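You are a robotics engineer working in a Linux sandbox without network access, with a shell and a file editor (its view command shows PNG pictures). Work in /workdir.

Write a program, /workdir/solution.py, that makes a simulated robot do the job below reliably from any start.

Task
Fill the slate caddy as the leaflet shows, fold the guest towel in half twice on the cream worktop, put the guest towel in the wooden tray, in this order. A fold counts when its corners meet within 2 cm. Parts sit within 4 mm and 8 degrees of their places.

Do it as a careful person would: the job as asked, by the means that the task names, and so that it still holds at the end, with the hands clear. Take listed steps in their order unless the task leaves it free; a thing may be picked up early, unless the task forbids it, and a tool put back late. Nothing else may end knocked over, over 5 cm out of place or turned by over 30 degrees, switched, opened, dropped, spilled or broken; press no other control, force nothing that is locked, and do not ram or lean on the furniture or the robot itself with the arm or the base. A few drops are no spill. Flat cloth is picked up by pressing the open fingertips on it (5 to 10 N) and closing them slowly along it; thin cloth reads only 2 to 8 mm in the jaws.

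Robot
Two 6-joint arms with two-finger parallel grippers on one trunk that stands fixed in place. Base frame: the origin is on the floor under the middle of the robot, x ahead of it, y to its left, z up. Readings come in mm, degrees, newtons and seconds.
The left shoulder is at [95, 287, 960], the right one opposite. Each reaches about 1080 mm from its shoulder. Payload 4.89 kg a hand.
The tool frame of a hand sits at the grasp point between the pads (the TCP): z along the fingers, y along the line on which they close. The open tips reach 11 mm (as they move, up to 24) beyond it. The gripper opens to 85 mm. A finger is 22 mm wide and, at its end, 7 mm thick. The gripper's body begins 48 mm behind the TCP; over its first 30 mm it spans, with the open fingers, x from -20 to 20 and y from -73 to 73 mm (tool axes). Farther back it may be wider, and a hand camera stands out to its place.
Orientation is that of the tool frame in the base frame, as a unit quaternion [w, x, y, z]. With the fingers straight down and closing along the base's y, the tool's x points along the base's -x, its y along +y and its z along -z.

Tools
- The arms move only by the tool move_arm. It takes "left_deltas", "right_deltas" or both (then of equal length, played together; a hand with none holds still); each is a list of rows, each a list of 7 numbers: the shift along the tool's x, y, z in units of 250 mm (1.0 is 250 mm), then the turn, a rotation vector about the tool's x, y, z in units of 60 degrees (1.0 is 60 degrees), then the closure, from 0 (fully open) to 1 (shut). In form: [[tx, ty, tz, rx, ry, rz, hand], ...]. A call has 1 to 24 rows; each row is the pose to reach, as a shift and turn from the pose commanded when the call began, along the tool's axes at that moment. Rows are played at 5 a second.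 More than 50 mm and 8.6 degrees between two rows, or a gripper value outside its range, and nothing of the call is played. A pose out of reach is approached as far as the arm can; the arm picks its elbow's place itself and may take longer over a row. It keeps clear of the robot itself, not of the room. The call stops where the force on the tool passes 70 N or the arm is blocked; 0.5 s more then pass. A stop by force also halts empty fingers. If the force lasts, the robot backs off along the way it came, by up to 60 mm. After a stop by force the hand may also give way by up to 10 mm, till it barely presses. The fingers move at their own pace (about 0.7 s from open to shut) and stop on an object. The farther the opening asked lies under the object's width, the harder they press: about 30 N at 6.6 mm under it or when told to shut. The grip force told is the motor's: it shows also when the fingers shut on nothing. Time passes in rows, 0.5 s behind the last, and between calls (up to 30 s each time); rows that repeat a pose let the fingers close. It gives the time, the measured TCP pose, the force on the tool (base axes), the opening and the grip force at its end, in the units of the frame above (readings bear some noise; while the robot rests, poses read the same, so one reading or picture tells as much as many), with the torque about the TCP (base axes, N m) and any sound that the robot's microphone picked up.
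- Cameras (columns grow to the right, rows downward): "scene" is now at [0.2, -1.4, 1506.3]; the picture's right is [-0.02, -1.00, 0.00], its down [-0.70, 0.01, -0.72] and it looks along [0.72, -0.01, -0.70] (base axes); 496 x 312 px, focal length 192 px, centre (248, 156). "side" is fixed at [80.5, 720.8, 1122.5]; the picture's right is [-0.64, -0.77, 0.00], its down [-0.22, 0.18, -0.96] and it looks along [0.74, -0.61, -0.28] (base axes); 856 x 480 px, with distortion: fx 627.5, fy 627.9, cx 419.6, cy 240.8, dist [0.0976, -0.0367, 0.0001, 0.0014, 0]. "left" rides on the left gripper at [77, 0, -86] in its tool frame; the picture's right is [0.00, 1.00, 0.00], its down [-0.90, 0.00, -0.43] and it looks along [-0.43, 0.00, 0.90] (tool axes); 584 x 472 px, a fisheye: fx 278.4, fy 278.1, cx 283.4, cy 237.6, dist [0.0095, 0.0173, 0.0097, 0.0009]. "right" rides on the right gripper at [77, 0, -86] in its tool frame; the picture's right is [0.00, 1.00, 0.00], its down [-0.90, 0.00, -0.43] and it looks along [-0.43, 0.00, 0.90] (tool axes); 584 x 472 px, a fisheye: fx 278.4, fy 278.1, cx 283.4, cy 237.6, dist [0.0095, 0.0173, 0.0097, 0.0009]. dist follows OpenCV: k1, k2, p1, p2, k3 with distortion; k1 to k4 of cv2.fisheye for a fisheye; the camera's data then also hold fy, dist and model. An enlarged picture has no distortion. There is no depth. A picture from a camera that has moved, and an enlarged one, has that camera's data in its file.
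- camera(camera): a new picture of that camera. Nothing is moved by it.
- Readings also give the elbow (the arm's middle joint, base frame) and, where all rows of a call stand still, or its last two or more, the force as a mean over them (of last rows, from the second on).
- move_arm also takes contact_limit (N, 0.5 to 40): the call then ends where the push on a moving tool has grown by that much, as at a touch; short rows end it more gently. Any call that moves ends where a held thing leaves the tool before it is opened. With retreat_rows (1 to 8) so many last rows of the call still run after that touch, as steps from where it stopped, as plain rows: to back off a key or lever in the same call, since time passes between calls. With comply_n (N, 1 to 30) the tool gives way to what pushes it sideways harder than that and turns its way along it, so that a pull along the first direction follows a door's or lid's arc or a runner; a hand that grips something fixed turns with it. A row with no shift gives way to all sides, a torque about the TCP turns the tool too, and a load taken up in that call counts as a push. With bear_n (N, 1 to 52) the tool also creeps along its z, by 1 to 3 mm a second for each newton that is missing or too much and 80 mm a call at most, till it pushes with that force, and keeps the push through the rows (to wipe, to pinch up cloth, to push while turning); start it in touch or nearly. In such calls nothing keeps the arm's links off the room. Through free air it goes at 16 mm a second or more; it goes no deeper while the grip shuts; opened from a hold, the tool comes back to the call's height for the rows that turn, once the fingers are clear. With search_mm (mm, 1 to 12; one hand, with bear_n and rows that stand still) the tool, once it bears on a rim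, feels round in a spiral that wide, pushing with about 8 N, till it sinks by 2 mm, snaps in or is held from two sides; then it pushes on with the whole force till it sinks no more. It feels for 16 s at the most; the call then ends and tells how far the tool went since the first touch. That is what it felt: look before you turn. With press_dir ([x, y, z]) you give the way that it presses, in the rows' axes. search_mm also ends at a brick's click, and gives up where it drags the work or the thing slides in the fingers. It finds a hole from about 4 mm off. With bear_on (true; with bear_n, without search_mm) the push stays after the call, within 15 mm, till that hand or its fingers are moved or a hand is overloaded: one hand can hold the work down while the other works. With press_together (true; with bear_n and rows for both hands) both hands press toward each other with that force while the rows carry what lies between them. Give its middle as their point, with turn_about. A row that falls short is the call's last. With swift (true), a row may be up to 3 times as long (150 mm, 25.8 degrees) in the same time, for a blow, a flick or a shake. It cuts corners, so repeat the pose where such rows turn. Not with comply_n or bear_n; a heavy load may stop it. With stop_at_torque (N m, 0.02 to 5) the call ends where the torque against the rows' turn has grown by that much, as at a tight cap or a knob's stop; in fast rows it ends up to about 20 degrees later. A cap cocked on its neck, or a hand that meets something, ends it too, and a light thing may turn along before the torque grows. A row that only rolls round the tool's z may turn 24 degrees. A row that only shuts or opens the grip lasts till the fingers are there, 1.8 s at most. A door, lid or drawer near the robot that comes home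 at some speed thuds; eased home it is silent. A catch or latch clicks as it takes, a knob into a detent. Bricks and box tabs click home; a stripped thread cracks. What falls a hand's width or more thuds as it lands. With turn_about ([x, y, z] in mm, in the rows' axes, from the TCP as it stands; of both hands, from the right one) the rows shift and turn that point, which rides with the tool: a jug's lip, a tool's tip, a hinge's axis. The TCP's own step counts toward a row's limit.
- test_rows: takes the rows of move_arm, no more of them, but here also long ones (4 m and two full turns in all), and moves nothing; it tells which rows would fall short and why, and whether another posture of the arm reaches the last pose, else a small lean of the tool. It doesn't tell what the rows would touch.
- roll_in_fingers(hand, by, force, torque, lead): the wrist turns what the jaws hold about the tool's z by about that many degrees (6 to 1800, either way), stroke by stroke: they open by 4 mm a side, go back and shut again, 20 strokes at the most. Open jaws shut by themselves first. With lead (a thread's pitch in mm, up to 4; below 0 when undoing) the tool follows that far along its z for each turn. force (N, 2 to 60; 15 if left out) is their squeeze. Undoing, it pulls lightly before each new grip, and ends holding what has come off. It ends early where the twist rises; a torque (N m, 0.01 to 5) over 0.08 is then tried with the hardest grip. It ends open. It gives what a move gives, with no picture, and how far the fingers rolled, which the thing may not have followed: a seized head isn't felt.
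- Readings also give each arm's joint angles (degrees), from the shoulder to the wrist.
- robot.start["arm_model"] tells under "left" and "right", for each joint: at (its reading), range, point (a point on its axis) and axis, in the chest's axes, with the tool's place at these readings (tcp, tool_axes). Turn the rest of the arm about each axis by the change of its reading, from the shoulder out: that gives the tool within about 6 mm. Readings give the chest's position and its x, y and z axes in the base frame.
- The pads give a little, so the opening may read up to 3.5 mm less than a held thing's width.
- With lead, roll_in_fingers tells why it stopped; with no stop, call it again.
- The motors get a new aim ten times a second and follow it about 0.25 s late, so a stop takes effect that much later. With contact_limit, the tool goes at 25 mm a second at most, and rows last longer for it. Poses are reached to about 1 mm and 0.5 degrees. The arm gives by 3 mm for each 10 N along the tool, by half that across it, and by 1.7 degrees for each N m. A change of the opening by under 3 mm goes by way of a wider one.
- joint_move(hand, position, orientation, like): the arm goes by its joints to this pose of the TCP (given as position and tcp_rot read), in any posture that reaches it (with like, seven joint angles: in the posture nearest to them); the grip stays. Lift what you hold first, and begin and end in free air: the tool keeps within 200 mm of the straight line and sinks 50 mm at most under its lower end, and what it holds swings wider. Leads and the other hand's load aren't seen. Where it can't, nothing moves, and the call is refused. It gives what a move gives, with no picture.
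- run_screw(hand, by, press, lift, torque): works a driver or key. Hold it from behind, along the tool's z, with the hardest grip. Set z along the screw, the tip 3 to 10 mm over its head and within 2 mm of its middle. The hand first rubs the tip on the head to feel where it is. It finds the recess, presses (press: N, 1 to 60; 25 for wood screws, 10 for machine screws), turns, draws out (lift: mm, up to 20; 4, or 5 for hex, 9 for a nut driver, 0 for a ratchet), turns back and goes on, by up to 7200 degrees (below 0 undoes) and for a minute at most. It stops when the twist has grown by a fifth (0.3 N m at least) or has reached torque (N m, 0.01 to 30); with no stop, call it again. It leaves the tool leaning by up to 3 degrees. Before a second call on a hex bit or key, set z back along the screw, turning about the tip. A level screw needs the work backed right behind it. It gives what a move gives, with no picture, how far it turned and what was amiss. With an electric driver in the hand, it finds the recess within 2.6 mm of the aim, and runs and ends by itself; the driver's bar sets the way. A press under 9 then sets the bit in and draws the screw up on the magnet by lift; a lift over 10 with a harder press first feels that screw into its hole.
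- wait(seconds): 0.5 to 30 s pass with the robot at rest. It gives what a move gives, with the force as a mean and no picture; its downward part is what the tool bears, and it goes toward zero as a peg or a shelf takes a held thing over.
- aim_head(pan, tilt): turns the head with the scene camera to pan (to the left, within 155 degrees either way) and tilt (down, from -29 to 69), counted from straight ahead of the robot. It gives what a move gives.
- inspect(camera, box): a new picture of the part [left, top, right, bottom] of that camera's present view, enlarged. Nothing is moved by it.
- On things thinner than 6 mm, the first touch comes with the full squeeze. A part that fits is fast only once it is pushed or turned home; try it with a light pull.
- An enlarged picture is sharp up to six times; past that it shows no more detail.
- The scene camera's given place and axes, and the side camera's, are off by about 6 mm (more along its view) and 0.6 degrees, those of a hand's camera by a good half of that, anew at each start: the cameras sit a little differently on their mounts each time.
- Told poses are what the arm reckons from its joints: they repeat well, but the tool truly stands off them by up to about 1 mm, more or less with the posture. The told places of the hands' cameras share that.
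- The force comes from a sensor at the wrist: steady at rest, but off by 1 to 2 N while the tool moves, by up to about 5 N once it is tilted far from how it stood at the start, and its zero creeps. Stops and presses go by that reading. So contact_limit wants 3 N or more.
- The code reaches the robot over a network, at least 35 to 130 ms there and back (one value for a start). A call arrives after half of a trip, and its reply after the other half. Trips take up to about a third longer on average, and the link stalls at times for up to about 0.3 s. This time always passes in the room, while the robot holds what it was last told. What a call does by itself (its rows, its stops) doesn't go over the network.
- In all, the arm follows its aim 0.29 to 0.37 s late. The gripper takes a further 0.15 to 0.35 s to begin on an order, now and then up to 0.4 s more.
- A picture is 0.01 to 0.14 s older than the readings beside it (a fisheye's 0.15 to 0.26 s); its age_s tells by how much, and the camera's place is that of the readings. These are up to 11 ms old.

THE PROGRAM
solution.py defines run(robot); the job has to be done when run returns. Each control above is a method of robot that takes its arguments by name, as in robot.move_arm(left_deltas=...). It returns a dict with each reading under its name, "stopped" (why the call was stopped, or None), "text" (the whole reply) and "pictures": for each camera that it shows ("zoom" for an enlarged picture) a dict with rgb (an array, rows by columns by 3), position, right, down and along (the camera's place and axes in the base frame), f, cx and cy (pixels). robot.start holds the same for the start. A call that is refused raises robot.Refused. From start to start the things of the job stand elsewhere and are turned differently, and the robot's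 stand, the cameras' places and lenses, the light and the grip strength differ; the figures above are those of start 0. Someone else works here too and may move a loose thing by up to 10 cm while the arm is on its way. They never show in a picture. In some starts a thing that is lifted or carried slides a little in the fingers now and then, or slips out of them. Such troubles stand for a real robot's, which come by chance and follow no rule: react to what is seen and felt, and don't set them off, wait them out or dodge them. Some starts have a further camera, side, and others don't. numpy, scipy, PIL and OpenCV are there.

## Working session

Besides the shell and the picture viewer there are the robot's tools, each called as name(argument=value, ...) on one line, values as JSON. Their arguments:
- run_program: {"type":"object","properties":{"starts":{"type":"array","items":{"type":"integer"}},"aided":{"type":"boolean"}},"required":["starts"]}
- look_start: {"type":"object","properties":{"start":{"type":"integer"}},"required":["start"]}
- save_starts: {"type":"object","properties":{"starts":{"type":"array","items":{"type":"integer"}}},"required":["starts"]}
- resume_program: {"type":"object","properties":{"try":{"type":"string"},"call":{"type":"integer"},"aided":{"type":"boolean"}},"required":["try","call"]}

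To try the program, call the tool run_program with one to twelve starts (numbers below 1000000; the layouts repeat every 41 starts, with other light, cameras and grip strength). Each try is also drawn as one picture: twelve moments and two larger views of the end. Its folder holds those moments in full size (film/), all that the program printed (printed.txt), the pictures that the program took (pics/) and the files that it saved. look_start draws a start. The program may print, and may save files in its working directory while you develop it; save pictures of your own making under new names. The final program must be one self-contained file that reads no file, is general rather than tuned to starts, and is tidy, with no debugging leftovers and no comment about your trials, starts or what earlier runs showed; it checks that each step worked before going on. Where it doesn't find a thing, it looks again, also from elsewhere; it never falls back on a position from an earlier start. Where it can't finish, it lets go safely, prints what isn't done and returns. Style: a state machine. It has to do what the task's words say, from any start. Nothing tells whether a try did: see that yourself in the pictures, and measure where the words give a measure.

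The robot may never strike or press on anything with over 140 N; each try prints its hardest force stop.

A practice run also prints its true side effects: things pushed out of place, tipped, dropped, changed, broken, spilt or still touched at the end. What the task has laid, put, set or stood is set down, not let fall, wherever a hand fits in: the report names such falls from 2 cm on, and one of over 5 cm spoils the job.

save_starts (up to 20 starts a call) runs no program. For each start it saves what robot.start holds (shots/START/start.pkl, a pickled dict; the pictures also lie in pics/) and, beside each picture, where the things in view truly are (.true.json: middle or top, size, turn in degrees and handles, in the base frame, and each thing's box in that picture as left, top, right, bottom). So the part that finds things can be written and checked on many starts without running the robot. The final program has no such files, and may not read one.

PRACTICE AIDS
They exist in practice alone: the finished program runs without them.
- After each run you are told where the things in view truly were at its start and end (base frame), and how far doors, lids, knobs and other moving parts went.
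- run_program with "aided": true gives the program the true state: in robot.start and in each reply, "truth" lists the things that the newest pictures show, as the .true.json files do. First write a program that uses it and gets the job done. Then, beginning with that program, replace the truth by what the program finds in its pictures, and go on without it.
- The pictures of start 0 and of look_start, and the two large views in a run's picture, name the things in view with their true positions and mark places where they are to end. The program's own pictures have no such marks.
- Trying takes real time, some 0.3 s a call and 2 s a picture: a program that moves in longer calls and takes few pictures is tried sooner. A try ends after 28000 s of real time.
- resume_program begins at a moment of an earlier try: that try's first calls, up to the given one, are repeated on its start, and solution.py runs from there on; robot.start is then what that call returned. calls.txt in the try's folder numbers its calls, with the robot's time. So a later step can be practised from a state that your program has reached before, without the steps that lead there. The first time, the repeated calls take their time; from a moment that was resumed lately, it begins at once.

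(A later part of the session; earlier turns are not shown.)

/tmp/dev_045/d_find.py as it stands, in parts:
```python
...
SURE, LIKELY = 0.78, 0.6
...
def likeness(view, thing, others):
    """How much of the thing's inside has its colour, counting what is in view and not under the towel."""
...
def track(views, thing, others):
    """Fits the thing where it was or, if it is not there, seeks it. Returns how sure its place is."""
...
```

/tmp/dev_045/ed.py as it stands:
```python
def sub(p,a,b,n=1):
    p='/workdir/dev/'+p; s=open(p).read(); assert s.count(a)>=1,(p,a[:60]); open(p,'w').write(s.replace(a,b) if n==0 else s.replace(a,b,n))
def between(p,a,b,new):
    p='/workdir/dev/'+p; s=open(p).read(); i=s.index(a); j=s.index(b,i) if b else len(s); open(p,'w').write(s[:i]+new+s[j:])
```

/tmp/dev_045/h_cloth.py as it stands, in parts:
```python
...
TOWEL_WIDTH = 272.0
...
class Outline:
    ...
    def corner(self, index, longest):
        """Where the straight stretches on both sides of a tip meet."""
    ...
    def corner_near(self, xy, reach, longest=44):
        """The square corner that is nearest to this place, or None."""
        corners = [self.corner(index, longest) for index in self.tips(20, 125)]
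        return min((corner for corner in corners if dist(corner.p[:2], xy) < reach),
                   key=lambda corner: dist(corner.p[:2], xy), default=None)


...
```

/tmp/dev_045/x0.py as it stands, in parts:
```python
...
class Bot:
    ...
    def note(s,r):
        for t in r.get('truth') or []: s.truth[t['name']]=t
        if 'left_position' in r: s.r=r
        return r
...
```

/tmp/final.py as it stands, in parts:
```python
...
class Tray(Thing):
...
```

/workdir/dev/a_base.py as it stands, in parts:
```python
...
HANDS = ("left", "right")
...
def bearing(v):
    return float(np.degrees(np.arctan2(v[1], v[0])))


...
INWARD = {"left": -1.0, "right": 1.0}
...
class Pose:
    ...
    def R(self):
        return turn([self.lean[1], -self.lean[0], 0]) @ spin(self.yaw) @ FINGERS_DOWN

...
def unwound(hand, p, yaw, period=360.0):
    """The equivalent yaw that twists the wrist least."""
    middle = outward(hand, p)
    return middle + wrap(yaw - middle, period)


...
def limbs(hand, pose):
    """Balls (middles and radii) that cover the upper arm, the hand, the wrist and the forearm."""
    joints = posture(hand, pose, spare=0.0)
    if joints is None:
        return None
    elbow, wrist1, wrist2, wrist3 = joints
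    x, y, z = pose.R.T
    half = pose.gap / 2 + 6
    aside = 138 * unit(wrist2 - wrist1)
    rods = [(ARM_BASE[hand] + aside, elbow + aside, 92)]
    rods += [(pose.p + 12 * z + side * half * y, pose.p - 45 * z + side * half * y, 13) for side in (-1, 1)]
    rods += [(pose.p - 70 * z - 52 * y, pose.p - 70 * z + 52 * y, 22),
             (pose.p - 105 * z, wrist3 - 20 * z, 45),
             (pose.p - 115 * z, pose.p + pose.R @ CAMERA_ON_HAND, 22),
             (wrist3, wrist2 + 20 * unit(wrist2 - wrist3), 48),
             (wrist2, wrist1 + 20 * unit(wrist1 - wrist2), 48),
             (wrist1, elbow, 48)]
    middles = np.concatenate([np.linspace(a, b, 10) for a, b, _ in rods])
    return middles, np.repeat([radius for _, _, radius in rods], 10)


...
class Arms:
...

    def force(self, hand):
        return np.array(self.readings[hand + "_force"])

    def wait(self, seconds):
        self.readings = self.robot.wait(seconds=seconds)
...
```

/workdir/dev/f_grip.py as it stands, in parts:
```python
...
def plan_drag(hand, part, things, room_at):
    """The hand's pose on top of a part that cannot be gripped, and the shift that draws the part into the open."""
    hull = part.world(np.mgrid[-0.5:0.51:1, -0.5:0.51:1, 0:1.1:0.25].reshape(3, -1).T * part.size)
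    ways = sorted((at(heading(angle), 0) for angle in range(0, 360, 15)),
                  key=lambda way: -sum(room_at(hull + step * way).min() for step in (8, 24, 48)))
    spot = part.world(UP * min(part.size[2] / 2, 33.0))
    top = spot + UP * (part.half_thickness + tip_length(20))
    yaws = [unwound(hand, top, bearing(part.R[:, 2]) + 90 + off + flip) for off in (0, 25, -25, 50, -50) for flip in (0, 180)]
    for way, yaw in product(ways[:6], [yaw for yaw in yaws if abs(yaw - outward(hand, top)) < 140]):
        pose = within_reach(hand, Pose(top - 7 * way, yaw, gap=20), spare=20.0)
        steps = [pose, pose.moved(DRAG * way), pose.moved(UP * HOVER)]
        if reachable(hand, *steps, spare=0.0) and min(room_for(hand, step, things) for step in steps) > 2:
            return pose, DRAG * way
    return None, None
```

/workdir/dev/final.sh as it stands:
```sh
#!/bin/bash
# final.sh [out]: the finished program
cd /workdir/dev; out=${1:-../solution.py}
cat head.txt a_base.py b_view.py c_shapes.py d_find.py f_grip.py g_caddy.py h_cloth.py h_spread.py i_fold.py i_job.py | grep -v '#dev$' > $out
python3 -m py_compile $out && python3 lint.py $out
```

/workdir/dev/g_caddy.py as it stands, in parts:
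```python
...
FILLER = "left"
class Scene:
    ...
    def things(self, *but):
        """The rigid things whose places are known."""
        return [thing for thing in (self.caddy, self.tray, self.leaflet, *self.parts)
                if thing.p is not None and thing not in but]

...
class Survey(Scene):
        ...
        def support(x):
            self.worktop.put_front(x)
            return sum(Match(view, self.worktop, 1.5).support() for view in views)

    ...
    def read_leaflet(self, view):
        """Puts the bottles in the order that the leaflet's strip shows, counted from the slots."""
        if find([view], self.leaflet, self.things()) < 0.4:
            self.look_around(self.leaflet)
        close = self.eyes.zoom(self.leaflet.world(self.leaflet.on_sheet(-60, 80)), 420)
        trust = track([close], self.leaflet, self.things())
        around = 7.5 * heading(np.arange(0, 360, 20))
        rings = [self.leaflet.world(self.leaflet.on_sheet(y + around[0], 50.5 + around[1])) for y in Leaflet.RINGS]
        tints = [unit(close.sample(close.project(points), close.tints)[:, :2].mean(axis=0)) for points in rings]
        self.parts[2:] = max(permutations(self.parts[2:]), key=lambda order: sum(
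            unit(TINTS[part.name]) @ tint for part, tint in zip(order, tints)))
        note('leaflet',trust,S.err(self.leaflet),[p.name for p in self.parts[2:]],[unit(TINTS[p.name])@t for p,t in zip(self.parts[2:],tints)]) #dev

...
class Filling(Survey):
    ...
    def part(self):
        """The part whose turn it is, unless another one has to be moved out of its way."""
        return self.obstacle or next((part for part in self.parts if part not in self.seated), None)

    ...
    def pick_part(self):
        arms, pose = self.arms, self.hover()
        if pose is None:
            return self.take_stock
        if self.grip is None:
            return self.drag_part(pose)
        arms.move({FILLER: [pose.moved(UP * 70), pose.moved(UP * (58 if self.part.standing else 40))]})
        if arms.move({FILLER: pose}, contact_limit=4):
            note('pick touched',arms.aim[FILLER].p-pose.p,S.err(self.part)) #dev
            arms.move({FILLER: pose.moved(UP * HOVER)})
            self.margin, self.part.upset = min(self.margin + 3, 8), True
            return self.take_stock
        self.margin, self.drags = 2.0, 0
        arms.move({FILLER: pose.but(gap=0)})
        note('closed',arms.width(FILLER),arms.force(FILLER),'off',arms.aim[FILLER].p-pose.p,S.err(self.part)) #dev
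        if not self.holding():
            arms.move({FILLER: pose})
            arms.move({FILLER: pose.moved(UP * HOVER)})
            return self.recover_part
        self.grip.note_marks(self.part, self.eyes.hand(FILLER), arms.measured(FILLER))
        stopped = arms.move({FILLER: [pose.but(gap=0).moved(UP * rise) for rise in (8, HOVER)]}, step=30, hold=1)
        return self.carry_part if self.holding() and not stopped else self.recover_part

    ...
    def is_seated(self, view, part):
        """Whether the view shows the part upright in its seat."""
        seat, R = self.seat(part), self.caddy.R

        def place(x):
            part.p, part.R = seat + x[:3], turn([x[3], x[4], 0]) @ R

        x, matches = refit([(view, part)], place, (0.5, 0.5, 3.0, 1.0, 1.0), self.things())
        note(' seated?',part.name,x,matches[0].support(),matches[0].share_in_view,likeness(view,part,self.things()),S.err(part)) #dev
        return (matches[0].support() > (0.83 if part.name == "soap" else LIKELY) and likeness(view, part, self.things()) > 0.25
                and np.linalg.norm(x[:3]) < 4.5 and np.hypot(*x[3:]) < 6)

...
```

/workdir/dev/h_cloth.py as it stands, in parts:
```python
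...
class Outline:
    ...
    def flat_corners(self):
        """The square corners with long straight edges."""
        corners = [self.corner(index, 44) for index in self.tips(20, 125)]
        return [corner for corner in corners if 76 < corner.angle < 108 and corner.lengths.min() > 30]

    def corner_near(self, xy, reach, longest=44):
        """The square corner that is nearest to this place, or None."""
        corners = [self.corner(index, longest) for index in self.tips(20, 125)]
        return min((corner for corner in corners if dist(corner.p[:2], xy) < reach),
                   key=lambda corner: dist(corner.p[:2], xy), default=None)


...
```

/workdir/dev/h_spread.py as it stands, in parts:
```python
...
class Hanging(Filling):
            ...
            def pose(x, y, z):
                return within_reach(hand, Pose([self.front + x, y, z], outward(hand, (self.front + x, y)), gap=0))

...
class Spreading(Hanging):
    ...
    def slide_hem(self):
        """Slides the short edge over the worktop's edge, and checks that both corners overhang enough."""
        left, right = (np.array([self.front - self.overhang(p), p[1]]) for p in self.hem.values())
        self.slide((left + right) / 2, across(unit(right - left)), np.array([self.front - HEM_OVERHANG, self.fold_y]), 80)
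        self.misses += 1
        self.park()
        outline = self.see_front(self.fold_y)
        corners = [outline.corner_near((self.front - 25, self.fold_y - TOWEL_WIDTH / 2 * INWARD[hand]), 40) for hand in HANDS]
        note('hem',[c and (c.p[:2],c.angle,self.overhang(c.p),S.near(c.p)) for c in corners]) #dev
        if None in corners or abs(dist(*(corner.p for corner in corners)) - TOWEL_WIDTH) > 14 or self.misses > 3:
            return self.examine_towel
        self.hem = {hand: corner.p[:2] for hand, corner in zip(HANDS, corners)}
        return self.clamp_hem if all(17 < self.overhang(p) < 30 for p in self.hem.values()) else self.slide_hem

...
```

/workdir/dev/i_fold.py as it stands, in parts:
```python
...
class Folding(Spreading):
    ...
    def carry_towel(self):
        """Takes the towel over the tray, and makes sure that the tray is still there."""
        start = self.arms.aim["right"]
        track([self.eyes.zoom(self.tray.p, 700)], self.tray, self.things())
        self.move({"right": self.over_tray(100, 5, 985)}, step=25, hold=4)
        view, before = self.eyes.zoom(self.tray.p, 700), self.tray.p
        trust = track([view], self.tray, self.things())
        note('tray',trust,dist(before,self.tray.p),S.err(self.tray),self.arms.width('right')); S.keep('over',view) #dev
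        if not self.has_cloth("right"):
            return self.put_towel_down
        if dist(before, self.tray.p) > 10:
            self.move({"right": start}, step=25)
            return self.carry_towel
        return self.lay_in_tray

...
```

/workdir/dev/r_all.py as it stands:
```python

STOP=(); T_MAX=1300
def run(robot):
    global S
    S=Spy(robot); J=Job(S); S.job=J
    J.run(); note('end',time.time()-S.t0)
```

```bash
cd /workdir/dev; sed -n 215,250p c_shapes.py; grep -n "slopes = np.linalg.norm" c_shapes.py d_find.py; python3 - <<'E'
from ed import *
sub('a_base.py','''    def force(self, hand):
        return np.array(self.readings[hand + "_force"])

''','')
sub('g_caddy.py',"arms.force(FILLER)","arms.readings['left_force']",0)
sub('a_base.py','x, y, z = pose.R.T\n','_, y, z = pose.R.T\n')
sub('g_caddy.py','trust = track([close], self.leaflet, self.things())','track([close], self.leaflet, self.things())')
sub('g_caddy.py',"note('leaflet',trust,","note('leaflet',")
sub('h_cloth.py','def corner_near(self, xy, reach, longest=44):','def corner_near(self, xy, reach):')
sub('h_cloth.py','corners = [self.corner(index, longest) for','corners = [self.corner(index, 44) for')
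sub('f_grip.py','''    yaws = [unwound(hand, top, bearing(part.R[:, 2]) + 90 + off + flip) for off in (0, 25, -25, 50, -50) for flip in (0, 180)]''','''    yaws = [unwound(hand, top, bearing(part.R[:, 2]) + 90 + off + flip)
            for off in (0, 25, -25, 50, -50) for flip in (0, 180)]''')
sub('g_caddy.py','''        return (matches[0].support() > (0.83 if part.name == "soap" else LIKELY) and likeness(view, part, self.things()) > 0.25
                and np.linalg''','''        return (matches[0].support() > (0.83 if part.name == "soap" else LIKELY)
                and likeness(view, part, self.things()) > 0.25 and np.linalg''')
sub('h_spread.py','''        corners = [outline.corner_near((self.front - 25, self.fold_y - TOWEL_WIDTH / 2 * INWARD[hand]), 40) for hand in HANDS]''','''        corners = [outline.corner_near((self.front - 25, self.fold_y - TOWEL_WIDTH / 2 * INWARD[hand]), 40)
                   for hand in HANDS]''')
E
cat d_find.py | grep -v '#dev$'
```

```text
            edges = edges[~part.hides(eye, edges[:, :3])]
        return edges

    def inside(self):
        return np.mgrid[-120:121:30, -26:27:52, 24:25].reshape(3, -1).T


class Tray(Thing):
    FLOOR = 6.0

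    def __init__(self):
        super().__init__("tray", (270.0, 190.0, 22.0))

    def stances(self):
        return [np.eye(3)]

    def edges(self, eye):
        rim, foot = box_edges(self.size, eye, 3.0), box_edges(self.size, eye, 5.5)
        return np.vstack([rim[rim[:, 2] > 15], foot[foot[:, 2] < 6]])


class Leaflet(Thing):
    """A sheet that leans back, with a dark strip that shows the filled caddy from above."""

    STRIP, RINGS = ((-9.0, 30.0), (-193.0, 71.0)), (-116.0, -86.0, -56.0, -26.0)

    def __init__(self):
        super().__init__("leaflet", (193.0, 420.0, 265.0))

    def on_sheet(self, y, height):
        back, up = heading(62.0)
        return np.stack(np.broadcast_arrays(height * back - self.size[0] / 2, y, height * up), axis=-1)

    def stances(self):
        return [np.eye(3)]

c_shapes.py:332:        slopes = np.linalg.norm(profiles[:, 4:] - profiles[:, :-4], axis=2) / (np.linalg.norm(profiles[:, 2:-2], axis=2).mean(axis=1, keepdims=True) + 30)


# ----------------------------------------------------------------------------
# Finding things
# ----------------------------------------------------------------------------

SURE, LIKELY = 0.78, 0.6

# The tilts, and the heights over the worktop, from which a part that may have fallen onto something is sought.
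PERCHES = ((0, 26), (0, 8), (25, 5), (-25, 5))


def grown(mask, pixels):
    disc = cv2.getStructuringElement(cv2.MORPH_ELLIPSE, (2 * abs(pixels) + 1,) * 2)
    return (cv2.dilate if pixels > 0 else cv2.erode)(mask.astype(np.uint8), disc) > 0


def patches(mask, join=2):
    """The pixels (column, row) of each patch in a mask, the largest first."""
    labels, count = ndimage.label(grown(mask, join))
    sizes = np.bincount(labels[mask], minlength=count + 1)
    return [np.argwhere((labels == k) & mask)[:, ::-1] for k in np.argsort(-sizes)[:12] if k and sizes[k]]


def covered(view, things, margin=3):
    """The pixels within the outlines of these things."""
    mask = np.zeros(view.rgb.shape[:2], np.uint8)
    for thing in things:
        outline = view.project(thing.world(thing.edges(thing.own(view.origin))[:, :3]))
        cv2.fillConvexPoly(mask, cv2.convexHull(np.clip(outline, -2000, 4000).astype(np.int32)), 1)
    return grown(mask, margin)


def hints(view, thing, others):
    """Patches of pixels that hint at the thing's place: its colour or, for the soap, corners on the bare worktop."""
    known = [other for other in others if other is not thing and other.p is not None]
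    colour = view.coloured(thing.name) & view.work_area
    if thing.name != "soap":
        colour &= ~covered(view, [other for other in known if TINTS[other.name] == TINTS[thing.name]])
        return patches(grown(grown(colour, -1), 1), join=3 if thing.large else 5)[:8]
    on_caddy = covered(view, [other for other in known if isinstance(other, Caddy)], -3) & thing.upset
    field = view.edge_field * (grown(grown(colour, 1), -3) & ~covered(view, known))[..., None]
    strength = np.linalg.norm(field, axis=2, keepdims=True)
    radius = 14 / view.grain(view.on_level(view.middle, TABLE_Z + 40))
    corners = (cv2.GaussianBlur(strength ** 2, (0, 0), radius)
               - np.linalg.norm(cv2.GaussianBlur(field * strength, (0, 0), radius), axis=2))
    peaks = np.argwhere((corners == ndimage.maximum_filter(corners, int(3 * radius))) & (corners > 0.01))
    peaks = sorted(peaks, key=lambda peak: -corners[tuple(peak)])[:8]
    return patches(grown(colour & on_caddy, -2))[:2] + [peak[None, ::-1] for peak in peaks]


def search(view, field, colour, thing, spot, turns, lift, step):
    """Tries the thing at these orientations all round a spot. Returns the best (score, xy, axes) for each."""
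    shifts = np.mgrid[-42:43:step, -42:43:step, 0:1].reshape(3, -1).T[:, None]
    guesses = []
    for R in turns:
        thing.rest(spot, R)
        thing.rest(2 * spot - thing.world(thing.inside()).mean(axis=0)[:2], R, lift)
        edges = thing.edges(thing.own(view.origin))
        edges = edges[::max(1, len(edges) // 50)]
        points = thing.world(edges[:, :3])
        ways, lengths = normals(view, points, edges[:, 3:] @ R.T)
        scores = np.sum(view.sample(view.project(points + shifts), field) * doubled(ways), axis=2) @ lengths
        filled = view.sample(view.project(thing.world(thing.inside()) + shifts), colour).mean(axis=1)
        scores *= np.minimum(filled + 0.2, 0.7) / (0.7 * lengths.sum())
        guesses.append((scores.max(), (thing.middle + shifts[scores.argmax(), 0])[:2], R))
    return sorted(guesses, key=lambda guess: -guess[0])


def likeness(view, thing, others):
    """How much of the thing's inside has its colour, counting what is in view and not under the towel."""
    points = thing.world(thing.inside())
    pixels = view.project(points)
    open_to_view = view.shows(pixels) & ~hidden(view, points, thing, others)
    open_to_view &= view.sample(pixels, view.coloured("towel").astype(np.float32)) < 0.5
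    colour = view.sample(pixels[open_to_view], view.coloured(thing.name).astype(np.float32))
    return float((colour.sum() + 0.5) / (len(colour) + 1))


def follow(views, thing, others, fitter=refit, least=0.15, free=False):
    """Fits the thing from where it is thought to be. Returns how well the views bear it out, up to 1.

    The mark is lowered where less than the share least of the thing is in view, or where it is sunk in another.
    A free thing may also rise and tilt.
    """
    twist = 1e-3 if isinstance(thing, Bottle) and thing.standing else 5.0
    spread = (5.0, 5.0, twist) + (5.0, 7.0, 7.0) * free
    _, matches = fitter([(view, thing) for view in views], slider(thing), spread, others=others)
    shares = np.array([match.share_in_view for match in matches])
    marks = [match.support() * min(1.0, 0.2 + likeness(match.view, thing, others) / 0.4) for match in matches]
    core = thing.world(np.vstack([thing.inside(), UP * thing.size[2] / 2]))
    sunk = not thing.large and any(other.room(core).min() < -2 for other in others if other is not thing)
    return float(shares @ marks / max(shares.sum(), least)) * (0.5 if sunk else 1.0)


def orientations(thing, stance, spots):
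    """The orientations to try; a large thing lies nearly along the spots of its colour."""
    if thing.large:
        _, sides, angle = cv2.minAreaRect(spots)
        angle += 90 * ((sides[1] > sides[0]) != (thing.size[1] > thing.size[0]))
        yaws = [angle + flip + off for flip in (0, 180) for off in np.arange(-6, 7, 1.5) if 100 < max(sides) < 500]
    elif isinstance(thing, Bottle):
        yaws = [0.0] if stance[2, 2] > 0.99 else np.arange(0, 360, 8)
    else:
        yaws = np.arange(0, 180, 7.5)
    return [spin(yaw) @ stance for yaw in yaws]


def guesses(view, thing, others, way, stances):
    """Likely places (xy, axes, lift) of the thing, a few for each hint; its x points roughly along way, if given."""
    colour = view.coloured(thing.name).astype(np.float32)
    clues = hints(view, thing, others)
    if thing.p is not None and view.shows(view.project(thing.middle)):
        clues.insert(0, view.project(thing.world(thing.inside())))
    for pixels in clues:
        found = []
        for stance, lift in stances:
            thing.rest((0, 0), stance, lift)
            level = thing.world(thing.inside())[:, 2].mean()
            spots = view.on_level(pixels, level)[:, :2].astype(np.float32)
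            spot = np.array(cv2.minAreaRect(spots)[0])
            grain = view.grain(at(spot, level))
            step = max(2.5, 1.5 * grain)
            field = cv2.GaussianBlur(view.edge_field, (0, 0), 0.3 * step / grain)
            turns = [R for R in orientations(thing, stance, spots) if way is None or R[:, 0] @ way > 0]
            best = search(view, field, colour, thing, spot, turns, lift, step)
            found += [(xy, R, lift) for score, xy, R in best[:12 if thing.large else 4] if score > 0.15]
        yield found


def find(views, thing, others, way=None):
    """Seeks the thing all over the views and leaves it at the best place. Returns how sure that is, up to 1."""
    best, sure = (0.0, thing.p, thing.R), 0.0
    for view, free in product(views, (False, True)[:1 + thing.upset]):
        if free and sure > 0.88:
            continue
        _, thing.p, thing.R = best
        stances = [(turn([0, tilt, 0]) @ stance, lift)
                   for tilt, lift in (PERCHES if free else [(0, 0)]) for stance in thing.stances()]
        for places in islice(guesses(view, thing, others, way, stances), 4 if free else None):
            for place in places:
                thing.rest(*place)
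                trust = follow(views, thing, others, fit, least=0.5, free=free)
                merit = trust * (1.0 if thing.standing or thing.upset else 0.85) - 0.06 * free
                if merit > best[0]:
                    best, sure = (merit, thing.p, thing.R), trust
            if sure > 0.85:
                break
    _, thing.p, thing.R = best
    return sure


def track(views, thing, others):
    """Fits the thing where it was or, if it is not there, seeks it. Returns how sure its place is."""
    before = thing.p, thing.R
    best = (follow(views, thing, others, least=0.4) if thing.p is not None else 0.0, thing.p, thing.R)
    if best[0] < (0.93 if thing.large else SURE):
        thing.p, thing.R = before
        trust = find(views, thing, others, thing.R[:, 0] if thing.large and thing.p is not None else None)
        if trust > best[0] + 0.02:
            best = (trust, thing.p, thing.R)
    thing.p, thing.R = best[1:] if best[0] >= LIKELY else before
    return best[0]


def worktop_area(view):
    """The corners of the part of the worktop that is within the work area."""
    grid = np.mgrid[500:1000:2, WORK_AREA[0, 1]:WORK_AREA[1, 1]:2, TABLE_Z:TABLE_Z + 1][..., 0].transpose(1, 2, 0)
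    pixels = view.project(grid)
    bare = view.shows(pixels) & (view.sample(pixels, view.coloured("worktop").astype(np.float32)) > 0.5)
    cells = patches(grown(grown(bare, -3), 3), join=0)
    if not cells or len(cells[0]) < 40000:
        raise Trouble("the worktop is not in view")
    x, y = grid[cells[0][:, 1], cells[0][:, 0], :2].T
    return np.array([[np.percentile(x, 1.5) - 5, y.min()], [WORK_AREA[1, 0], y.max()]])


def mosaic(pictures):
    """Joins enlarged pictures that were taken from one place."""
    scale = np.array([pictures[0]["f"] / picture["f"] for picture in pictures])
    corners = -scale[:, None] * [(picture["cx"], picture["cy"]) for picture in pictures]
    sizes = scale[:, None] * [picture["rgb"].shape[1::-1] for picture in pictures]
    low = corners.min(axis=0)
    size = np.floor((corners + sizes).max(axis=0) - low).astype(int)
    rgb = np.zeros((size[1], size[0], 3), np.uint8)
    for picture, k, corner in zip(pictures, scale, corners):
        shift = corner - low + (k - 1) / 2
        cv2.warpAffine(picture["rgb"], np.array([[k, 0, shift[0]], [0, k, shift[1]]]), tuple(size), rgb,
                       cv2.INTER_NEAREST if k == 1 and not np.any(shift % 1) else cv2.INTER_LINEAR, cv2.BORDER_TRANSPARENT)
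    return dict(pictures[0], rgb=rgb, cx=-low[0], cy=-low[1])


class Eyes:
    """Takes pictures as views."""

    def __init__(self, robot, arms):
        self.robot, self.arms = robot, arms
        self.cameras = {name: Camera() for name in ("scene", *HANDS)}
        self.wide, self.area = None, WORK_AREA

    def view(self, camera, picture):
        screens = [Limbs(hand, self.arms.measured(hand)) for hand in HANDS]
        return View(self.cameras[camera], picture, screens, self.area)

    def hand(self, hand):
        return self.view(hand, self.robot.camera(camera=hand)["pictures"][hand])

    def aim_head(self, pan, tilt):
        self.robot.aim_head(pan=pan, tilt=tilt)
        self.wide = self.view("scene", self.robot.camera(camera="scene")["pictures"]["scene"])

    def enlarge(self, middle, width):
        size = self.wide.size * min(1.0, max(width / self.wide.size[0], 1 / 6))
        low = np.clip(middle - size / 2, 0, self.wide.size - size).astype(int)
        box = [*low.tolist(), *(low + size.astype(int)).tolist()]
        return self.robot.inspect(camera="scene", box=box)["pictures"]["zoom"]

    def zoom(self, p, width):
        """The head's view of a place, so many mm wide."""
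        depth = (p - self.wide.origin) @ self.wide.axes[:, 2]
        return self.view("scene", self.enlarge(self.wide.project(p), width * self.wide.focal[0] / depth))

    def worktop(self):
        """The head's view of the whole work area."""
        width = 0.62 * self.wide.focal[0]
        right, left = (self.wide.project([700.0, y, TABLE_Z + 40]) for y in WORK_AREA[:, 1])
        row = self.wide.project([830.0, 0.0, TABLE_Z + 20])[1]
        columns = np.linspace(left[0] + width / 2, right[0] - width / 2, int((right[0] - left[0]) / (width - 4)) + 1)
        return self.view("scene", mosaic([self.enlarge(np.array([column, row]), width) for column in columns]))
```

```bash
cd /workdir/dev; python3 - <<'E'
from ed import *
sub('c_shapes.py','''class Tray(Thing):
    FLOOR = 6.0

''','''class Tray(Thing):
''')
sub('c_shapes.py','''        slopes = np.linalg.norm(profiles[:, 4:] - profiles[:, :-4], axis=2) / (np.linalg.norm(profiles[:, 2:-2], axis=2).mean(axis=1, keepdims=True) + 30)
''','''        brightness = np.linalg.norm(profiles[:, 2:-2], axis=2).mean(axis=1, keepdims=True)
        slopes = np.linalg.norm(profiles[:, 4:] - profiles[:, :-4], axis=2) / (brightness + 30)
''')
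sub('i_fold.py','''        trust = track([view], self.tray, self.things())
        note('tray',trust,''','''        track([view], self.tray, self.things())
        note('tray',''')
E
./final.sh /tmp/final.py; cd ..; dev/mk.sh r_all.py
```

```text
UNUSED local find_top view 575
UNUSED local edges eye 692
UNUSED local edges eye 716
lines 2590 long []
2747 ../solution.py
```

run_program(starts=[58], aided=true)

```text
start 58: the program ran to its end; ended at 448 s after 267 calls; force stops 0; side effects: none; picture: runs/058_start58/film.png
truly, at the start (base frame, mm): slate caddy middle [776.0, 280.0, 753.0], turned -81.0 degrees; mini shampoo middle [743.0, 447.0, 780.0], turned 53.0 degrees; mini conditioner middle [756.0, 384.0, 780.0], turned 79.0 degrees; mini lotion middle [859.0, 509.0, 780.0], turned -7.0 degrees; mini shower gel middle [602.0, 499.0, 780.0], turned 117.0 degrees; guest soap middle [652.0, 644.0, 770.0], turned -176.0 degrees; dental kit middle [696.0, 396.0, 782.0], turned 173.0 degrees; guest towel middle [755.0, 42.0, 761.0], its own corners [[822.0, 105.0, 743.0], [702.0, 38.0, 743.0], [653.0, -35.0, 749.0], [854.0, 44.0, 743.0]], 26% lying open; cream worktop top [955.0, 100.0, 740.0], turned -90.0 degrees; towel tray top [770.0, -235.0, 746.0], turned -90.0 degrees; wooden tray middle [770.0, -235.0, 751.0], turned -90.0 degrees
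truly, at the end (base frame, mm): slate caddy middle [776.0, 280.0, 753.0], turned -81.0 degrees; mini shampoo middle [668.0, 262.0, 786.0], turned 30.0 degrees; mini conditioner middle [710.0, 269.0, 786.0], turned 103.0 degrees; mini lotion middle [755.0, 277.0, 786.0], turned -28.0 degrees; mini shower gel middle [798.0, 284.0, 786.0], turned 96.0 degrees; guest soap middle [840.0, 290.0, 776.0], turned 99.0 degrees; dental kit middle [885.0, 298.0, 788.0], turned -81.0 degrees; guest towel middle [769.0, -234.0, 758.0], its own corners [[672.0, -165.0, 755.0], [669.0, -171.0, 749.0], [665.0, -178.0, 768.0], [669.0, -167.0, 760.0]], 28% lying open; cream worktop top [955.0, 100.0, 740.0], turned -90.0 degrees; towel tray top [770.0, -235.0, 746.0], turned -90.0 degrees
```

run_program(starts=[59,60,62,63,64,65,67,68,69,70,71,72], aided=true)

```text
start 59: the program ran to its end; ended at 450 s after 264 calls; force stops 0; side effects: none; picture: runs/059_start59/film.png
truly, at the start (base frame, mm): slate caddy middle [791.0, 137.0, 753.0], turned 79.0 degrees; mini shampoo middle [795.0, 412.0, 780.0], turned -44.0 degrees; mini conditioner middle [961.0, 276.0, 780.0], turned 162.0 degrees; mini lotion middle [668.0, 376.0, 780.0], turned -26.0 degrees; mini shower gel middle [879.0, 234.0, 780.0], turned 123.0 degrees; guest soap middle [872.0, 316.0, 770.0], turned -121.0 degrees; dental kit middle [667.0, 279.0, 782.0], turned -18.0 degrees; guest towel middle [728.0, -157.0, 762.0], its own corners [[787.0, -91.0, 743.0], [674.0, -167.0, 743.0], [632.0, -246.0, 750.0], [816.0, -139.0, 743.0]], 26% lying open; cream worktop top [955.0, -100.0, 740.0], turned -90.0 degrees; towel tray top [770.0, -435.0, 746.0], turned -90.0 degrees
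truly, at the end (base frame, mm): slate caddy middle [791.0, 136.0, 753.0], turned 79.0 degrees; mini shampoo middle [899.0, 114.0, 786.0], turned -69.0 degrees; mini conditioner middle [856.0, 124.0, 786.0], turned 151.0 degrees; mini lotion middle [813.0, 132.0, 786.0], turned -51.0 degrees; mini shower gel middle [771.0, 141.0, 786.0], turned 113.0 degrees; guest soap middle [727.0, 149.0, 776.0], turned -101.0 degrees; dental kit middle [683.0, 158.0, 788.0], turned -101.0 degrees; guest towel middle [770.0, -432.0, 759.0], its own corners [[675.0, -366.0, 755.0], [669.0, -369.0, 749.0], [670.0, -367.0, 767.0], [673.0, -363.0, 760.0]], 26% lying open; cream worktop top [955.0, -100.0, 740.0], turned -90.0 degrees; towel tray top [770.0, -435.0, 746.0], turned -90.0 degrees

start 60: the program ran to its end; ended at 932 s after 538 calls; force stops 0; side effects: none; picture: runs/059_start60/film.png
truly, at the start (base frame, mm): slate caddy middle [782.0, 165.0, 753.0], turned -63.0 degrees; mini shampoo middle [778.0, 299.0, 780.0], turned 68.0 degrees; mini conditioner middle [719.0, 425.0, 780.0], turned -32.0 degrees; mini lotion middle [630.0, 358.0, 780.0], turned 93.0 degrees; mini shower gel middle [647.0, 301.0, 780.0], turned 64.0 degrees; guest soap middle [870.0, 310.0, 770.0], turned -108.0 degrees; dental kit middle [769.0, 390.0, 782.0], turned 120.0 degrees; guest towel middle [794.0, -66.0, 761.0], its own corners [[830.0, 19.0, 743.0], [746.0, -90.0, 743.0], [725.0, -178.0, 750.0], [876.0, -23.0, 744.0]], 26% lying open; cream worktop top [955.0, -50.0, 740.0], turned -90.0 degrees; towel tray top [770.0, -385.0, 746.0], turned -90.0 degrees; wooden tray middle [770.0, -385.0, 751.0], turned -90.0 degrees
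truly, at the end (base frame, mm): slate caddy middle [782.0, 165.0, 753.0], turned -63.0 degrees; mini shampoo middle [685.0, 115.0, 786.0], turned 65.0 degrees; mini conditioner middle [724.0, 135.0, 786.0], turned -54.0 degrees; mini lotion middle [763.0, 154.0, 786.0], turned 94.0 degrees; mini shower gel middle [802.0, 175.0, 786.0], turned 110.0 degrees; guest soap middle [840.0, 194.0, 776.0], turned -63.0 degrees; dental kit middle [881.0, 215.0, 788.0], turned 117.0 degrees; guest towel middle [767.0, -387.0, 758.0], its own corners [[673.0, -311.0, 762.0], [672.0, -321.0, 767.0], [669.0, -318.0, 749.0], [675.0, -313.0, 756.0]], 26% lying open; cream worktop top [955.0, -50.0, 740.0], turned -90.0 degrees; towel tray top [770.0, -385.0, 746.0], turned -90.0 degrees

start 62: the program ran to its end; ended at 485 s after 286 calls; force stops 0; side effects: none; picture: runs/059_start62/film.png
truly, at the start (base frame, mm): slate caddy middle [810.0, 249.0, 753.0], turned -73.0 degrees; mini shampoo middle [952.0, 486.0, 780.0], turned 113.0 degrees; mini conditioner middle [766.0, 536.0, 780.0], turned -155.0 degrees; mini lotion middle [981.0, 398.0, 780.0], turned -153.0 degrees; mini shower gel middle [793.0, 463.0, 780.0], turned -86.0 degrees; guest soap middle [829.0, 400.0, 770.0], turned -165.0 degrees; dental kit middle [752.0, 350.0, 782.0], turned -142.0 degrees; guest towel middle [817.0, -30.0, 762.0], its own corners [[836.0, 56.0, 743.0], [774.0, -65.0, 743.0], [773.0, -155.0, 758.0], [878.0, 22.0, 745.0]], 26% lying open; cream worktop top [1005.0, 0.0, 740.0], turned -90.0 degrees; towel tray top [820.0, -335.0, 746.0], turned -90.0 degrees
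truly, at the end (base frame, mm): slate caddy middle [810.0, 249.0, 753.0], turned -73.0 degrees; mini shampoo middle [706.0, 217.0, 786.0], turned 89.0 degrees; mini conditioner middle [748.0, 229.0, 786.0], turned -168.0 degrees; mini lotion middle [789.0, 242.0, 786.0], turned -151.0 degrees; mini shower gel middle [831.0, 256.0, 786.0], turned -99.0 degrees; guest soap middle [873.0, 269.0, 776.0], turned -73.0 degrees; dental kit middle [916.0, 282.0, 788.0], turned -73.0 degrees; guest towel middle [824.0, -335.0, 758.0], its own corners [[718.0, -282.0, 755.0], [717.0, -284.0, 749.0], [724.0, -279.0, 768.0], [723.0, -271.0, 762.0]], 27% lying open; cream worktop top [1005.0, 0.0, 740.0], turned -90.0 degrees; towel tray top [820.0, -335.0, 746.0], turned -90.0 degrees

start 63: the program ran to its end; ended at 547 s after 328 calls; force stops 0; side effects: none; picture: runs/059_start63/film.png
truly, at the start (base frame, mm): slate caddy middle [849.0, 155.0, 753.0], turned 57.0 degrees; mini shampoo middle [787.0, 319.0, 780.0], turned 6.0 degrees; mini conditioner middle [783.0, 399.0, 780.0], turned -155.0 degrees; mini lotion middle [641.0, 297.0, 780.0], turned -75.0 degrees; mini shower gel middle [838.0, 455.0, 780.0], turned -163.0 degrees; guest soap middle [899.0, 460.0, 770.0], turned 171.0 degrees; dental kit middle [952.0, 342.0, 782.0], turned -152.0 degrees; guest towel middle [758.0, -118.0, 761.0], its own corners [[801.0, -34.0, 743.0], [706.0, -136.0, 743.0], [679.0, -221.0, 749.0], [843.0, -84.0, 744.0]], 26% lying open; cream worktop top [955.0, -100.0, 740.0], turned -90.0 degrees; towel tray top [770.0, -435.0, 746.0], turned -90.0 degrees; wooden tray middle [770.0, -435.0, 751.0], turned -90.0 degrees
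truly, at the end (base frame, mm): slate caddy middle [850.0, 153.0, 753.0], turned 58.0 degrees; mini shampoo middle [942.0, 94.0, 786.0], turned -9.0 degrees; mini conditioner middle [905.0, 117.0, 786.0], turned 175.0 degrees; mini lotion middle [868.0, 141.0, 786.0], turned -92.0 degrees; mini shower gel middle [830.0, 165.0, 786.0], turned 173.0 degrees; guest soap middle [796.0, 188.0, 776.0], turned -123.0 degrees; dental kit middle [756.0, 213.0, 788.0], turned -123.0 degrees; guest towel middle [774.0, -432.0, 759.0], its own corners [[679.0, -369.0, 755.0], [671.0, -371.0, 749.0], [668.0, -379.0, 766.0], [676.0, -365.0, 761.0]], 27% lying open; cream worktop top [955.0, -100.0, 740.0], turned -90.0 degrees; towel tray top [770.0, -435.0, 746.0], turned -90.0 degrees

start 64: the program ran to its end; ended at 1310 s after 787 calls; force stops 0; side effects: hk towel is still touched; picture: runs/059_start64/film.png
truly, at the start (base frame, mm): slate caddy middle [770.0, 345.0, 753.0], turned 91.0 degrees; mini shampoo middle [957.0, 486.0, 780.0], turned -174.0 degrees; mini conditioner middle [938.0, 590.0, 780.0], turned -63.0 degrees; mini lotion middle [883.0, 534.0, 780.0], turned -157.0 degrees; mini shower gel middle [786.0, 521.0, 780.0], turned 117.0 degrees; guest soap middle [662.0, 473.0, 770.0], turned 41.0 degrees; dental kit middle [710.0, 585.0, 782.0], turned 98.0 degrees; guest towel middle [825.0, 24.0, 761.0], its own corners [[857.0, 104.0, 743.0], [779.0, -6.0, 743.0], [766.0, -93.0, 748.0], [902.0, 72.0, 743.0]], 26% lying open; cream worktop top [955.0, 100.0, 740.0], turned -90.0 degrees; towel tray top [770.0, -235.0, 746.0], turned -90.0 degrees
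truly, at the end (base frame, mm): slate caddy middle [770.0, 345.0, 753.0], turned 91.0 degrees; mini shampoo middle [880.0, 347.0, 786.0], turned 173.0 degrees; mini conditioner middle [835.0, 346.0, 786.0], turned -76.0 degrees; mini lotion middle [792.0, 346.0, 786.0], turned -171.0 degrees; mini shower gel middle [749.0, 345.0, 786.0], turned 103.0 degrees; guest soap middle [704.0, 345.0, 776.0], turned 91.0 degrees; dental kit middle [659.0, 344.0, 788.0], turned 91.0 degrees; guest towel middle [771.0, 137.0, 893.0], its own corners [[752.0, 175.0, 980.0], [746.0, 169.0, 980.0], [748.0, 183.0, 984.0], [742.0, 170.0, 984.0]], 11% lying open; cream worktop top [955.0, 100.0, 740.0], turned -90.0 degrees; towel tray top [770.0, -235.0, 746.0], turned -90.0 degrees; leaflet middle [1130.0, 275.0, 873.0], turned -80.0 degrees

start 65: the program ran to its end; ended at 467 s after 275 calls; force stops 0; side effects: none; picture: runs/059_start65/film.png
truly, at the start (base frame, mm): slate caddy middle [828.0, 96.0, 753.0], turned 80.0 degrees; mini shampoo middle [740.0, 373.0, 780.0], turned -148.0 degrees; mini conditioner middle [709.0, 219.0, 780.0], turned -169.0 degrees; mini lotion middle [810.0, 232.0, 780.0], turned -49.0 degrees; mini shower gel middle [789.0, 477.0, 780.0], turned 165.0 degrees; guest soap middle [896.0, 209.0, 770.0], turned 161.0 degrees; dental kit middle [940.0, 322.0, 782.0], turned -166.0 degrees; guest towel middle [794.0, -116.0, 761.0], its own corners [[830.0, -31.0, 743.0], [746.0, -140.0, 743.0], [725.0, -228.0, 750.0], [876.0, -73.0, 744.0]], 26% lying open; cream worktop top [955.0, -100.0, 740.0], turned -90.0 degrees; towel tray top [770.0, -435.0, 746.0], turned -90.0 degrees; wooden tray middle [770.0,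 -435.0, 751.0], turned -90.0 degrees
truly, at the end (base frame, mm): slate caddy middle [829.0, 96.0, 753.0], turned 80.0 degrees; mini shampoo middle [937.0, 78.0, 786.0], turned -157.0 degrees; mini conditioner middle [893.0, 84.0, 786.0], turned -178.0 degrees; mini lotion middle [850.0, 93.0, 786.0], turned -58.0 degrees; mini shower gel middle [807.0, 99.0, 786.0], turned 140.0 degrees; guest soap middle [766.0, 108.0, 776.0], turned 80.0 degrees; dental kit middle [719.0, 115.0, 788.0], turned -99.0 degrees; guest towel middle [770.0, -434.0, 759.0], its own corners [[677.0, -368.0, 755.0], [670.0, -372.0, 749.0], [676.0, -356.0, 766.0], [675.0, -362.0, 761.0]], 26% lying open; cream worktop top [955.0, -100.0, 740.0], turned -90.0 degrees; towel tray top [770.0, -435.0, 746.0], turned -90.0 degrees

start 67: the program ran to its end; ended at 641 s after 376 calls; force stops 0; side effects: none; picture: runs/059_start67/film.png
truly, at the start (base frame, mm): slate caddy middle [807.0, 91.0, 753.0], turned -86.0 degrees; mini shampoo middle [696.0, 313.0, 780.0], turned -140.0 degrees; mini conditioner middle [860.0, 449.0, 780.0], turned 100.0 degrees; mini lotion middle [717.0, 389.0, 780.0], turned 104.0 degrees; mini shower gel middle [942.0, 186.0, 780.0], turned 89.0 degrees; guest soap middle [969.0, 418.0, 770.0], turned 127.0 degrees; dental kit middle [825.0, 306.0, 782.0], turned 93.0 degrees; guest towel middle [765.0, -146.0, 762.0], its own corners [[811.0, -74.0, 743.0], [712.0, -162.0, 743.0], [679.0, -245.0, 747.0], [850.0, -118.0, 744.0]], 26% lying open; cream worktop top [955.0, -100.0, 740.0], turned -90.0 degrees; towel tray top [770.0, -435.0, 746.0], turned -90.0 degrees; wooden tray middle [770.0, -435.0, 751.0], turned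 -90.0 degrees
truly, at the end (base frame, mm): slate caddy middle [807.0, 91.0, 753.0], turned -86.0 degrees; mini shampoo middle [697.0, 84.0, 786.0], turned -151.0 degrees; mini conditioner middle [742.0, 87.0, 786.0], turned 74.0 degrees; mini lotion middle [785.0, 89.0, 786.0], turned 78.0 degrees; mini shower gel middle [830.0, 93.0, 786.0], turned 79.0 degrees; guest soap middle [872.0, 95.0, 776.0], turned 95.0 degrees; dental kit middle [918.0, 99.0, 788.0], turned 93.0 degrees; guest towel middle [771.0, -433.0, 759.0], its own corners [[677.0, -362.0, 764.0], [672.0, -367.0, 760.0], [670.0, -371.0, 754.0], [668.0, -374.0, 749.0]], 26% lying open; cream worktop top [955.0, -100.0, 740.0], turned -90.0 degrees; towel tray top [770.0, -435.0, 746.0], turned -90.0 degrees

start 68: the program ran to its end; ended at 456 s after 263 calls; force stops 0; side effects: none; picture: runs/059_start68/film.png
truly, at the start (base frame, mm): slate caddy middle [800.0, 205.0, 753.0], turned -90.0 degrees; mini shampoo middle [746.0, 324.0, 780.0], turned -166.0 degrees; mini conditioner middle [667.0, 375.0, 780.0], turned -2.0 degrees; mini lotion middle [820.0, 63.0, 780.0], turned 173.0 degrees; mini shower gel middle [656.0, 326.0, 780.0], turned 58.0 degrees; guest soap middle [864.0, 289.0, 770.0], turned -125.0 degrees; dental kit middle [898.0, 353.0, 782.0], turned 147.0 degrees; guest towel middle [839.0, -161.0, 762.0], its own corners [[864.0, -79.0, 743.0], [795.0, -195.0, 743.0], [790.0, -284.0, 749.0], [896.0, -115.0, 745.0]], 25% lying open; cream worktop top [955.0, -100.0, 740.0], turned -90.0 degrees; towel tray top [770.0, -435.0, 746.0], turned -90.0 degrees; wooden tray middle [770.0, -435.0, 751.0], turned -90.0 degrees
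truly, at the end (base frame, mm): slate caddy middle [800.0, 205.0, 753.0], turned -90.0 degrees; mini shampoo middle [691.0, 206.0, 786.0], turned -166.0 degrees; mini conditioner middle [735.0, 205.0, 786.0], turned -18.0 degrees; mini lotion middle [778.0, 205.0, 786.0], turned -172.0 degrees; mini shower gel middle [822.0, 204.0, 786.0], turned 28.0 degrees; guest soap middle [866.0, 205.0, 776.0], turned -91.0 degrees; dental kit middle [911.0, 204.0, 788.0], turned 90.0 degrees; guest towel middle [773.0, -430.0, 759.0], its own corners [[676.0, -373.0, 754.0], [668.0, -376.0, 749.0], [671.0, -365.0, 766.0], [672.0, -369.0, 760.0]], 26% lying open; cream worktop top [955.0, -100.0, 740.0], turned -90.0 degrees; towel tray top [770.0, -435.0, 746.0], turned -90.0 degrees

start 69: the program ran to its end; ended at 473 s after 286 calls; force stops 0; side effects: none; picture: runs/059_start69/film.png
truly, at the start (base frame, mm): slate caddy middle [799.0, 212.0, 753.0], turned -112.0 degrees; mini shampoo middle [758.0, 428.0, 780.0], turned -93.0 degrees; mini conditioner middle [681.0, 429.0, 780.0], turned 13.0 degrees; mini lotion middle [950.0, 510.0, 780.0], turned -163.0 degrees; mini shower gel middle [651.0, 376.0, 780.0], turned -128.0 degrees; guest soap middle [702.0, 324.0, 770.0], turned -13.0 degrees; dental kit middle [909.0, 383.0, 782.0], turned 115.0 degrees; guest towel middle [794.0, -16.0, 761.0], its own corners [[830.0, 69.0, 743.0], [746.0, -40.0, 743.0], [725.0, -128.0, 750.0], [876.0, 27.0, 744.0]], 26% lying open; cream worktop top [955.0, 0.0, 740.0], turned -90.0 degrees; towel tray top [770.0, -335.0, 746.0], turned -90.0 degrees
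truly, at the end (base frame, mm): slate caddy middle [796.0, 214.0, 753.0], turned -112.0 degrees; mini shampoo middle [694.0, 255.0, 786.0], turned -114.0 degrees; mini conditioner middle [735.0, 238.0, 786.0], turned -8.0 degrees; mini lotion middle [775.0, 222.0, 786.0], turned 175.0 degrees; mini shower gel middle [817.0, 206.0, 786.0], turned -150.0 degrees; guest soap middle [856.0, 190.0, 776.0], turned -111.0 degrees; dental kit middle [898.0, 173.0, 788.0], turned 67.0 degrees; guest towel middle [776.0, -336.0, 758.0], its own corners [[674.0, -275.0, 755.0], [670.0, -279.0, 749.0], [671.0, -283.0, 766.0], [676.0, -271.0, 760.0]], 27% lying open; cream worktop top [955.0, 0.0, 740.0], turned -90.0 degrees; towel tray top [770.0, -335.0, 746.0], turned -90.0 degrees; leaflet middle [1060.0, 169.0, 873.0], turned -91.0 degrees

start 70: the program ran to its end; ended at 1075 s after 598 calls; force stops 0; side effects: none; picture: runs/059_start70/film.png
truly, at the start (base frame, mm): slate caddy middle [813.0, 102.0, 753.0], turned 89.0 degrees; mini shampoo middle [736.0, 273.0, 780.0], turned -59.0 degrees; mini conditioner middle [812.0, 180.0, 780.0], turned 40.0 degrees; mini lotion middle [735.0, 380.0, 780.0], turned 100.0 degrees; mini shower gel middle [668.0, 431.0, 780.0], turned 96.0 degrees; guest soap middle [904.0, 338.0, 770.0], turned 27.0 degrees; dental kit middle [887.0, 226.0, 782.0], turned 152.0 degrees; guest towel middle [794.0, -116.0, 761.0], its own corners [[830.0, -31.0, 743.0], [746.0, -140.0, 743.0], [725.0, -228.0, 750.0], [876.0, -73.0, 744.0]], 26% lying open; cream worktop top [955.0, -100.0, 740.0], turned -90.0 degrees; towel tray top [770.0, -435.0, 746.0], turned -90.0 degrees; wooden tray middle [770.0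, -435.0, 751.0], turned -90.0 degrees
truly, at the end (base frame, mm): slate caddy middle [816.0, 102.0, 753.0], turned 89.0 degrees; mini shampoo middle [926.0, 100.0, 786.0], turned -75.0 degrees; mini conditioner middle [882.0, 100.0, 786.0], turned 39.0 degrees; mini lotion middle [837.0, 101.0, 786.0], turned 107.0 degrees; mini shower gel middle [793.0, 103.0, 786.0], turned 64.0 degrees; guest soap middle [751.0, 103.0, 776.0], turned 89.0 degrees; dental kit middle [705.0, 104.0, 788.0], turned 88.0 degrees; guest towel middle [769.0, -433.0, 758.0], its own corners [[670.0, -368.0, 749.0], [677.0, -363.0, 754.0], [669.0, -360.0, 760.0], [671.0, -369.0, 767.0]], 27% lying open; cream worktop top [955.0, -100.0, 740.0], turned -90.0 degrees; towel tray top [770.0, -435.0, 746.0], turned -90.0 degrees
carry_part: stopped in row 11 (left hand): the held thing left the tool; the commanded pose is now the measured one

start 71: the program ran to its end; ended at 1102 s after 634 calls; force stops 0; side effects: none; picture: runs/059_start71/film.png
truly, at the start (base frame, mm): slate caddy middle [816.0, 180.0, 753.0], turned 70.0 degrees; mini shampoo middle [966.0, 303.0, 780.0], turned 111.0 degrees; mini conditioner middle [704.0, 318.0, 780.0], turned -164.0 degrees; mini lotion middle [781.0, 323.0, 780.0], turned -74.0 degrees; mini shower gel middle [831.0, 401.0, 780.0], turned -109.0 degrees; guest soap middle [806.0, 467.0, 770.0], turned -117.0 degrees; dental kit middle [633.0, 349.0, 782.0], turned 15.0 degrees; guest towel middle [758.0, -168.0, 762.0], its own corners [[793.0, -88.0, 743.0], [707.0, -191.0, 743.0], [683.0, -272.0, 748.0], [833.0, -129.0, 744.0]], 26% lying open; cream worktop top [955.0, -100.0, 740.0], turned -90.0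 degrees; towel tray top [770.0, -435.0, 746.0], turned -90.0 degrees
truly, at the end (base frame, mm): slate caddy middle [818.0, 180.0, 753.0], turned 69.0 degrees; mini shampoo middle [921.0, 141.0, 786.0], turned 105.0 degrees; mini conditioner middle [880.0, 156.0, 786.0], turned -170.0 degrees; mini lotion middle [839.0, 172.0, 786.0], turned -79.0 degrees; mini shower gel middle [798.0, 187.0, 786.0], turned -129.0 degrees; guest soap middle [758.0, 203.0, 776.0], turned -109.0 degrees; dental kit middle [715.0, 219.0, 788.0], turned 70.0 degrees; guest towel middle [769.0, -437.0, 760.0], its own corners [[665.0, -377.0, 749.0], [672.0, -372.0, 754.0], [673.0, -364.0, 760.0], [672.0, -372.0, 766.0]], 25% lying open; cream worktop top [955.0, -100.0, 740.0], turned -90.0 degrees; towel tray top [770.0, -435.0, 746.0], turned -90.0 degrees

start 72: the program ran to its end; ended at 600 s after 347 calls; force stops 0; side effects: none; picture: runs/059_start72/film.png
truly, at the start (base frame, mm): slate caddy middle [833.0, 166.0, 753.0], turned -93.0 degrees; mini shampoo middle [963.0, 251.0, 780.0], turned 110.0 degrees; mini conditioner middle [762.0, 365.0, 780.0], turned 85.0 degrees; mini lotion middle [724.0, 456.0, 780.0], turned -58.0 degrees; mini shower gel middle [816.0, 473.0, 780.0], turned -16.0 degrees; guest soap middle [668.0, -29.0, 770.0], turned -131.0 degrees; dental kit middle [857.0, 252.0, 782.0], turned 11.0 degrees; guest towel middle [853.0, -162.0, 762.0], its own corners [[872.0, -77.0, 743.0], [810.0, -197.0, 743.0], [810.0, -289.0, 759.0], [910.0, -109.0, 745.0]], 26% lying open; cream worktop top [955.0, -100.0, 740.0], turned -90.0 degrees; towel tray top [770.0, -435.0, 746.0], turned -90.0 degrees
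truly, at the end (base frame, mm): slate caddy middle [833.0, 166.0, 753.0], turned -93.0 degrees; mini shampoo middle [724.0, 173.0, 786.0], turned 107.0 degrees; mini conditioner middle [768.0, 170.0, 786.0], turned 81.0 degrees; mini lotion middle [812.0, 167.0, 786.0], turned -76.0 degrees; mini shower gel middle [855.0, 165.0, 786.0], turned -35.0 degrees; guest soap middle [899.0, 163.0, 776.0], turned -94.0 degrees; dental kit middle [944.0, 160.0, 788.0], turned 86.0 degrees; guest towel middle [772.0, -435.0, 759.0], its own corners [[669.0, -379.0, 768.0], [670.0, -370.0, 760.0], [675.0, -371.0, 755.0], [669.0, -377.0, 749.0]], 27% lying open; cream worktop top [955.0, -100.0, 740.0], turned -90.0 degrees; towel tray top [770.0, -435.0, 746.0], turned -90.0 degrees
```

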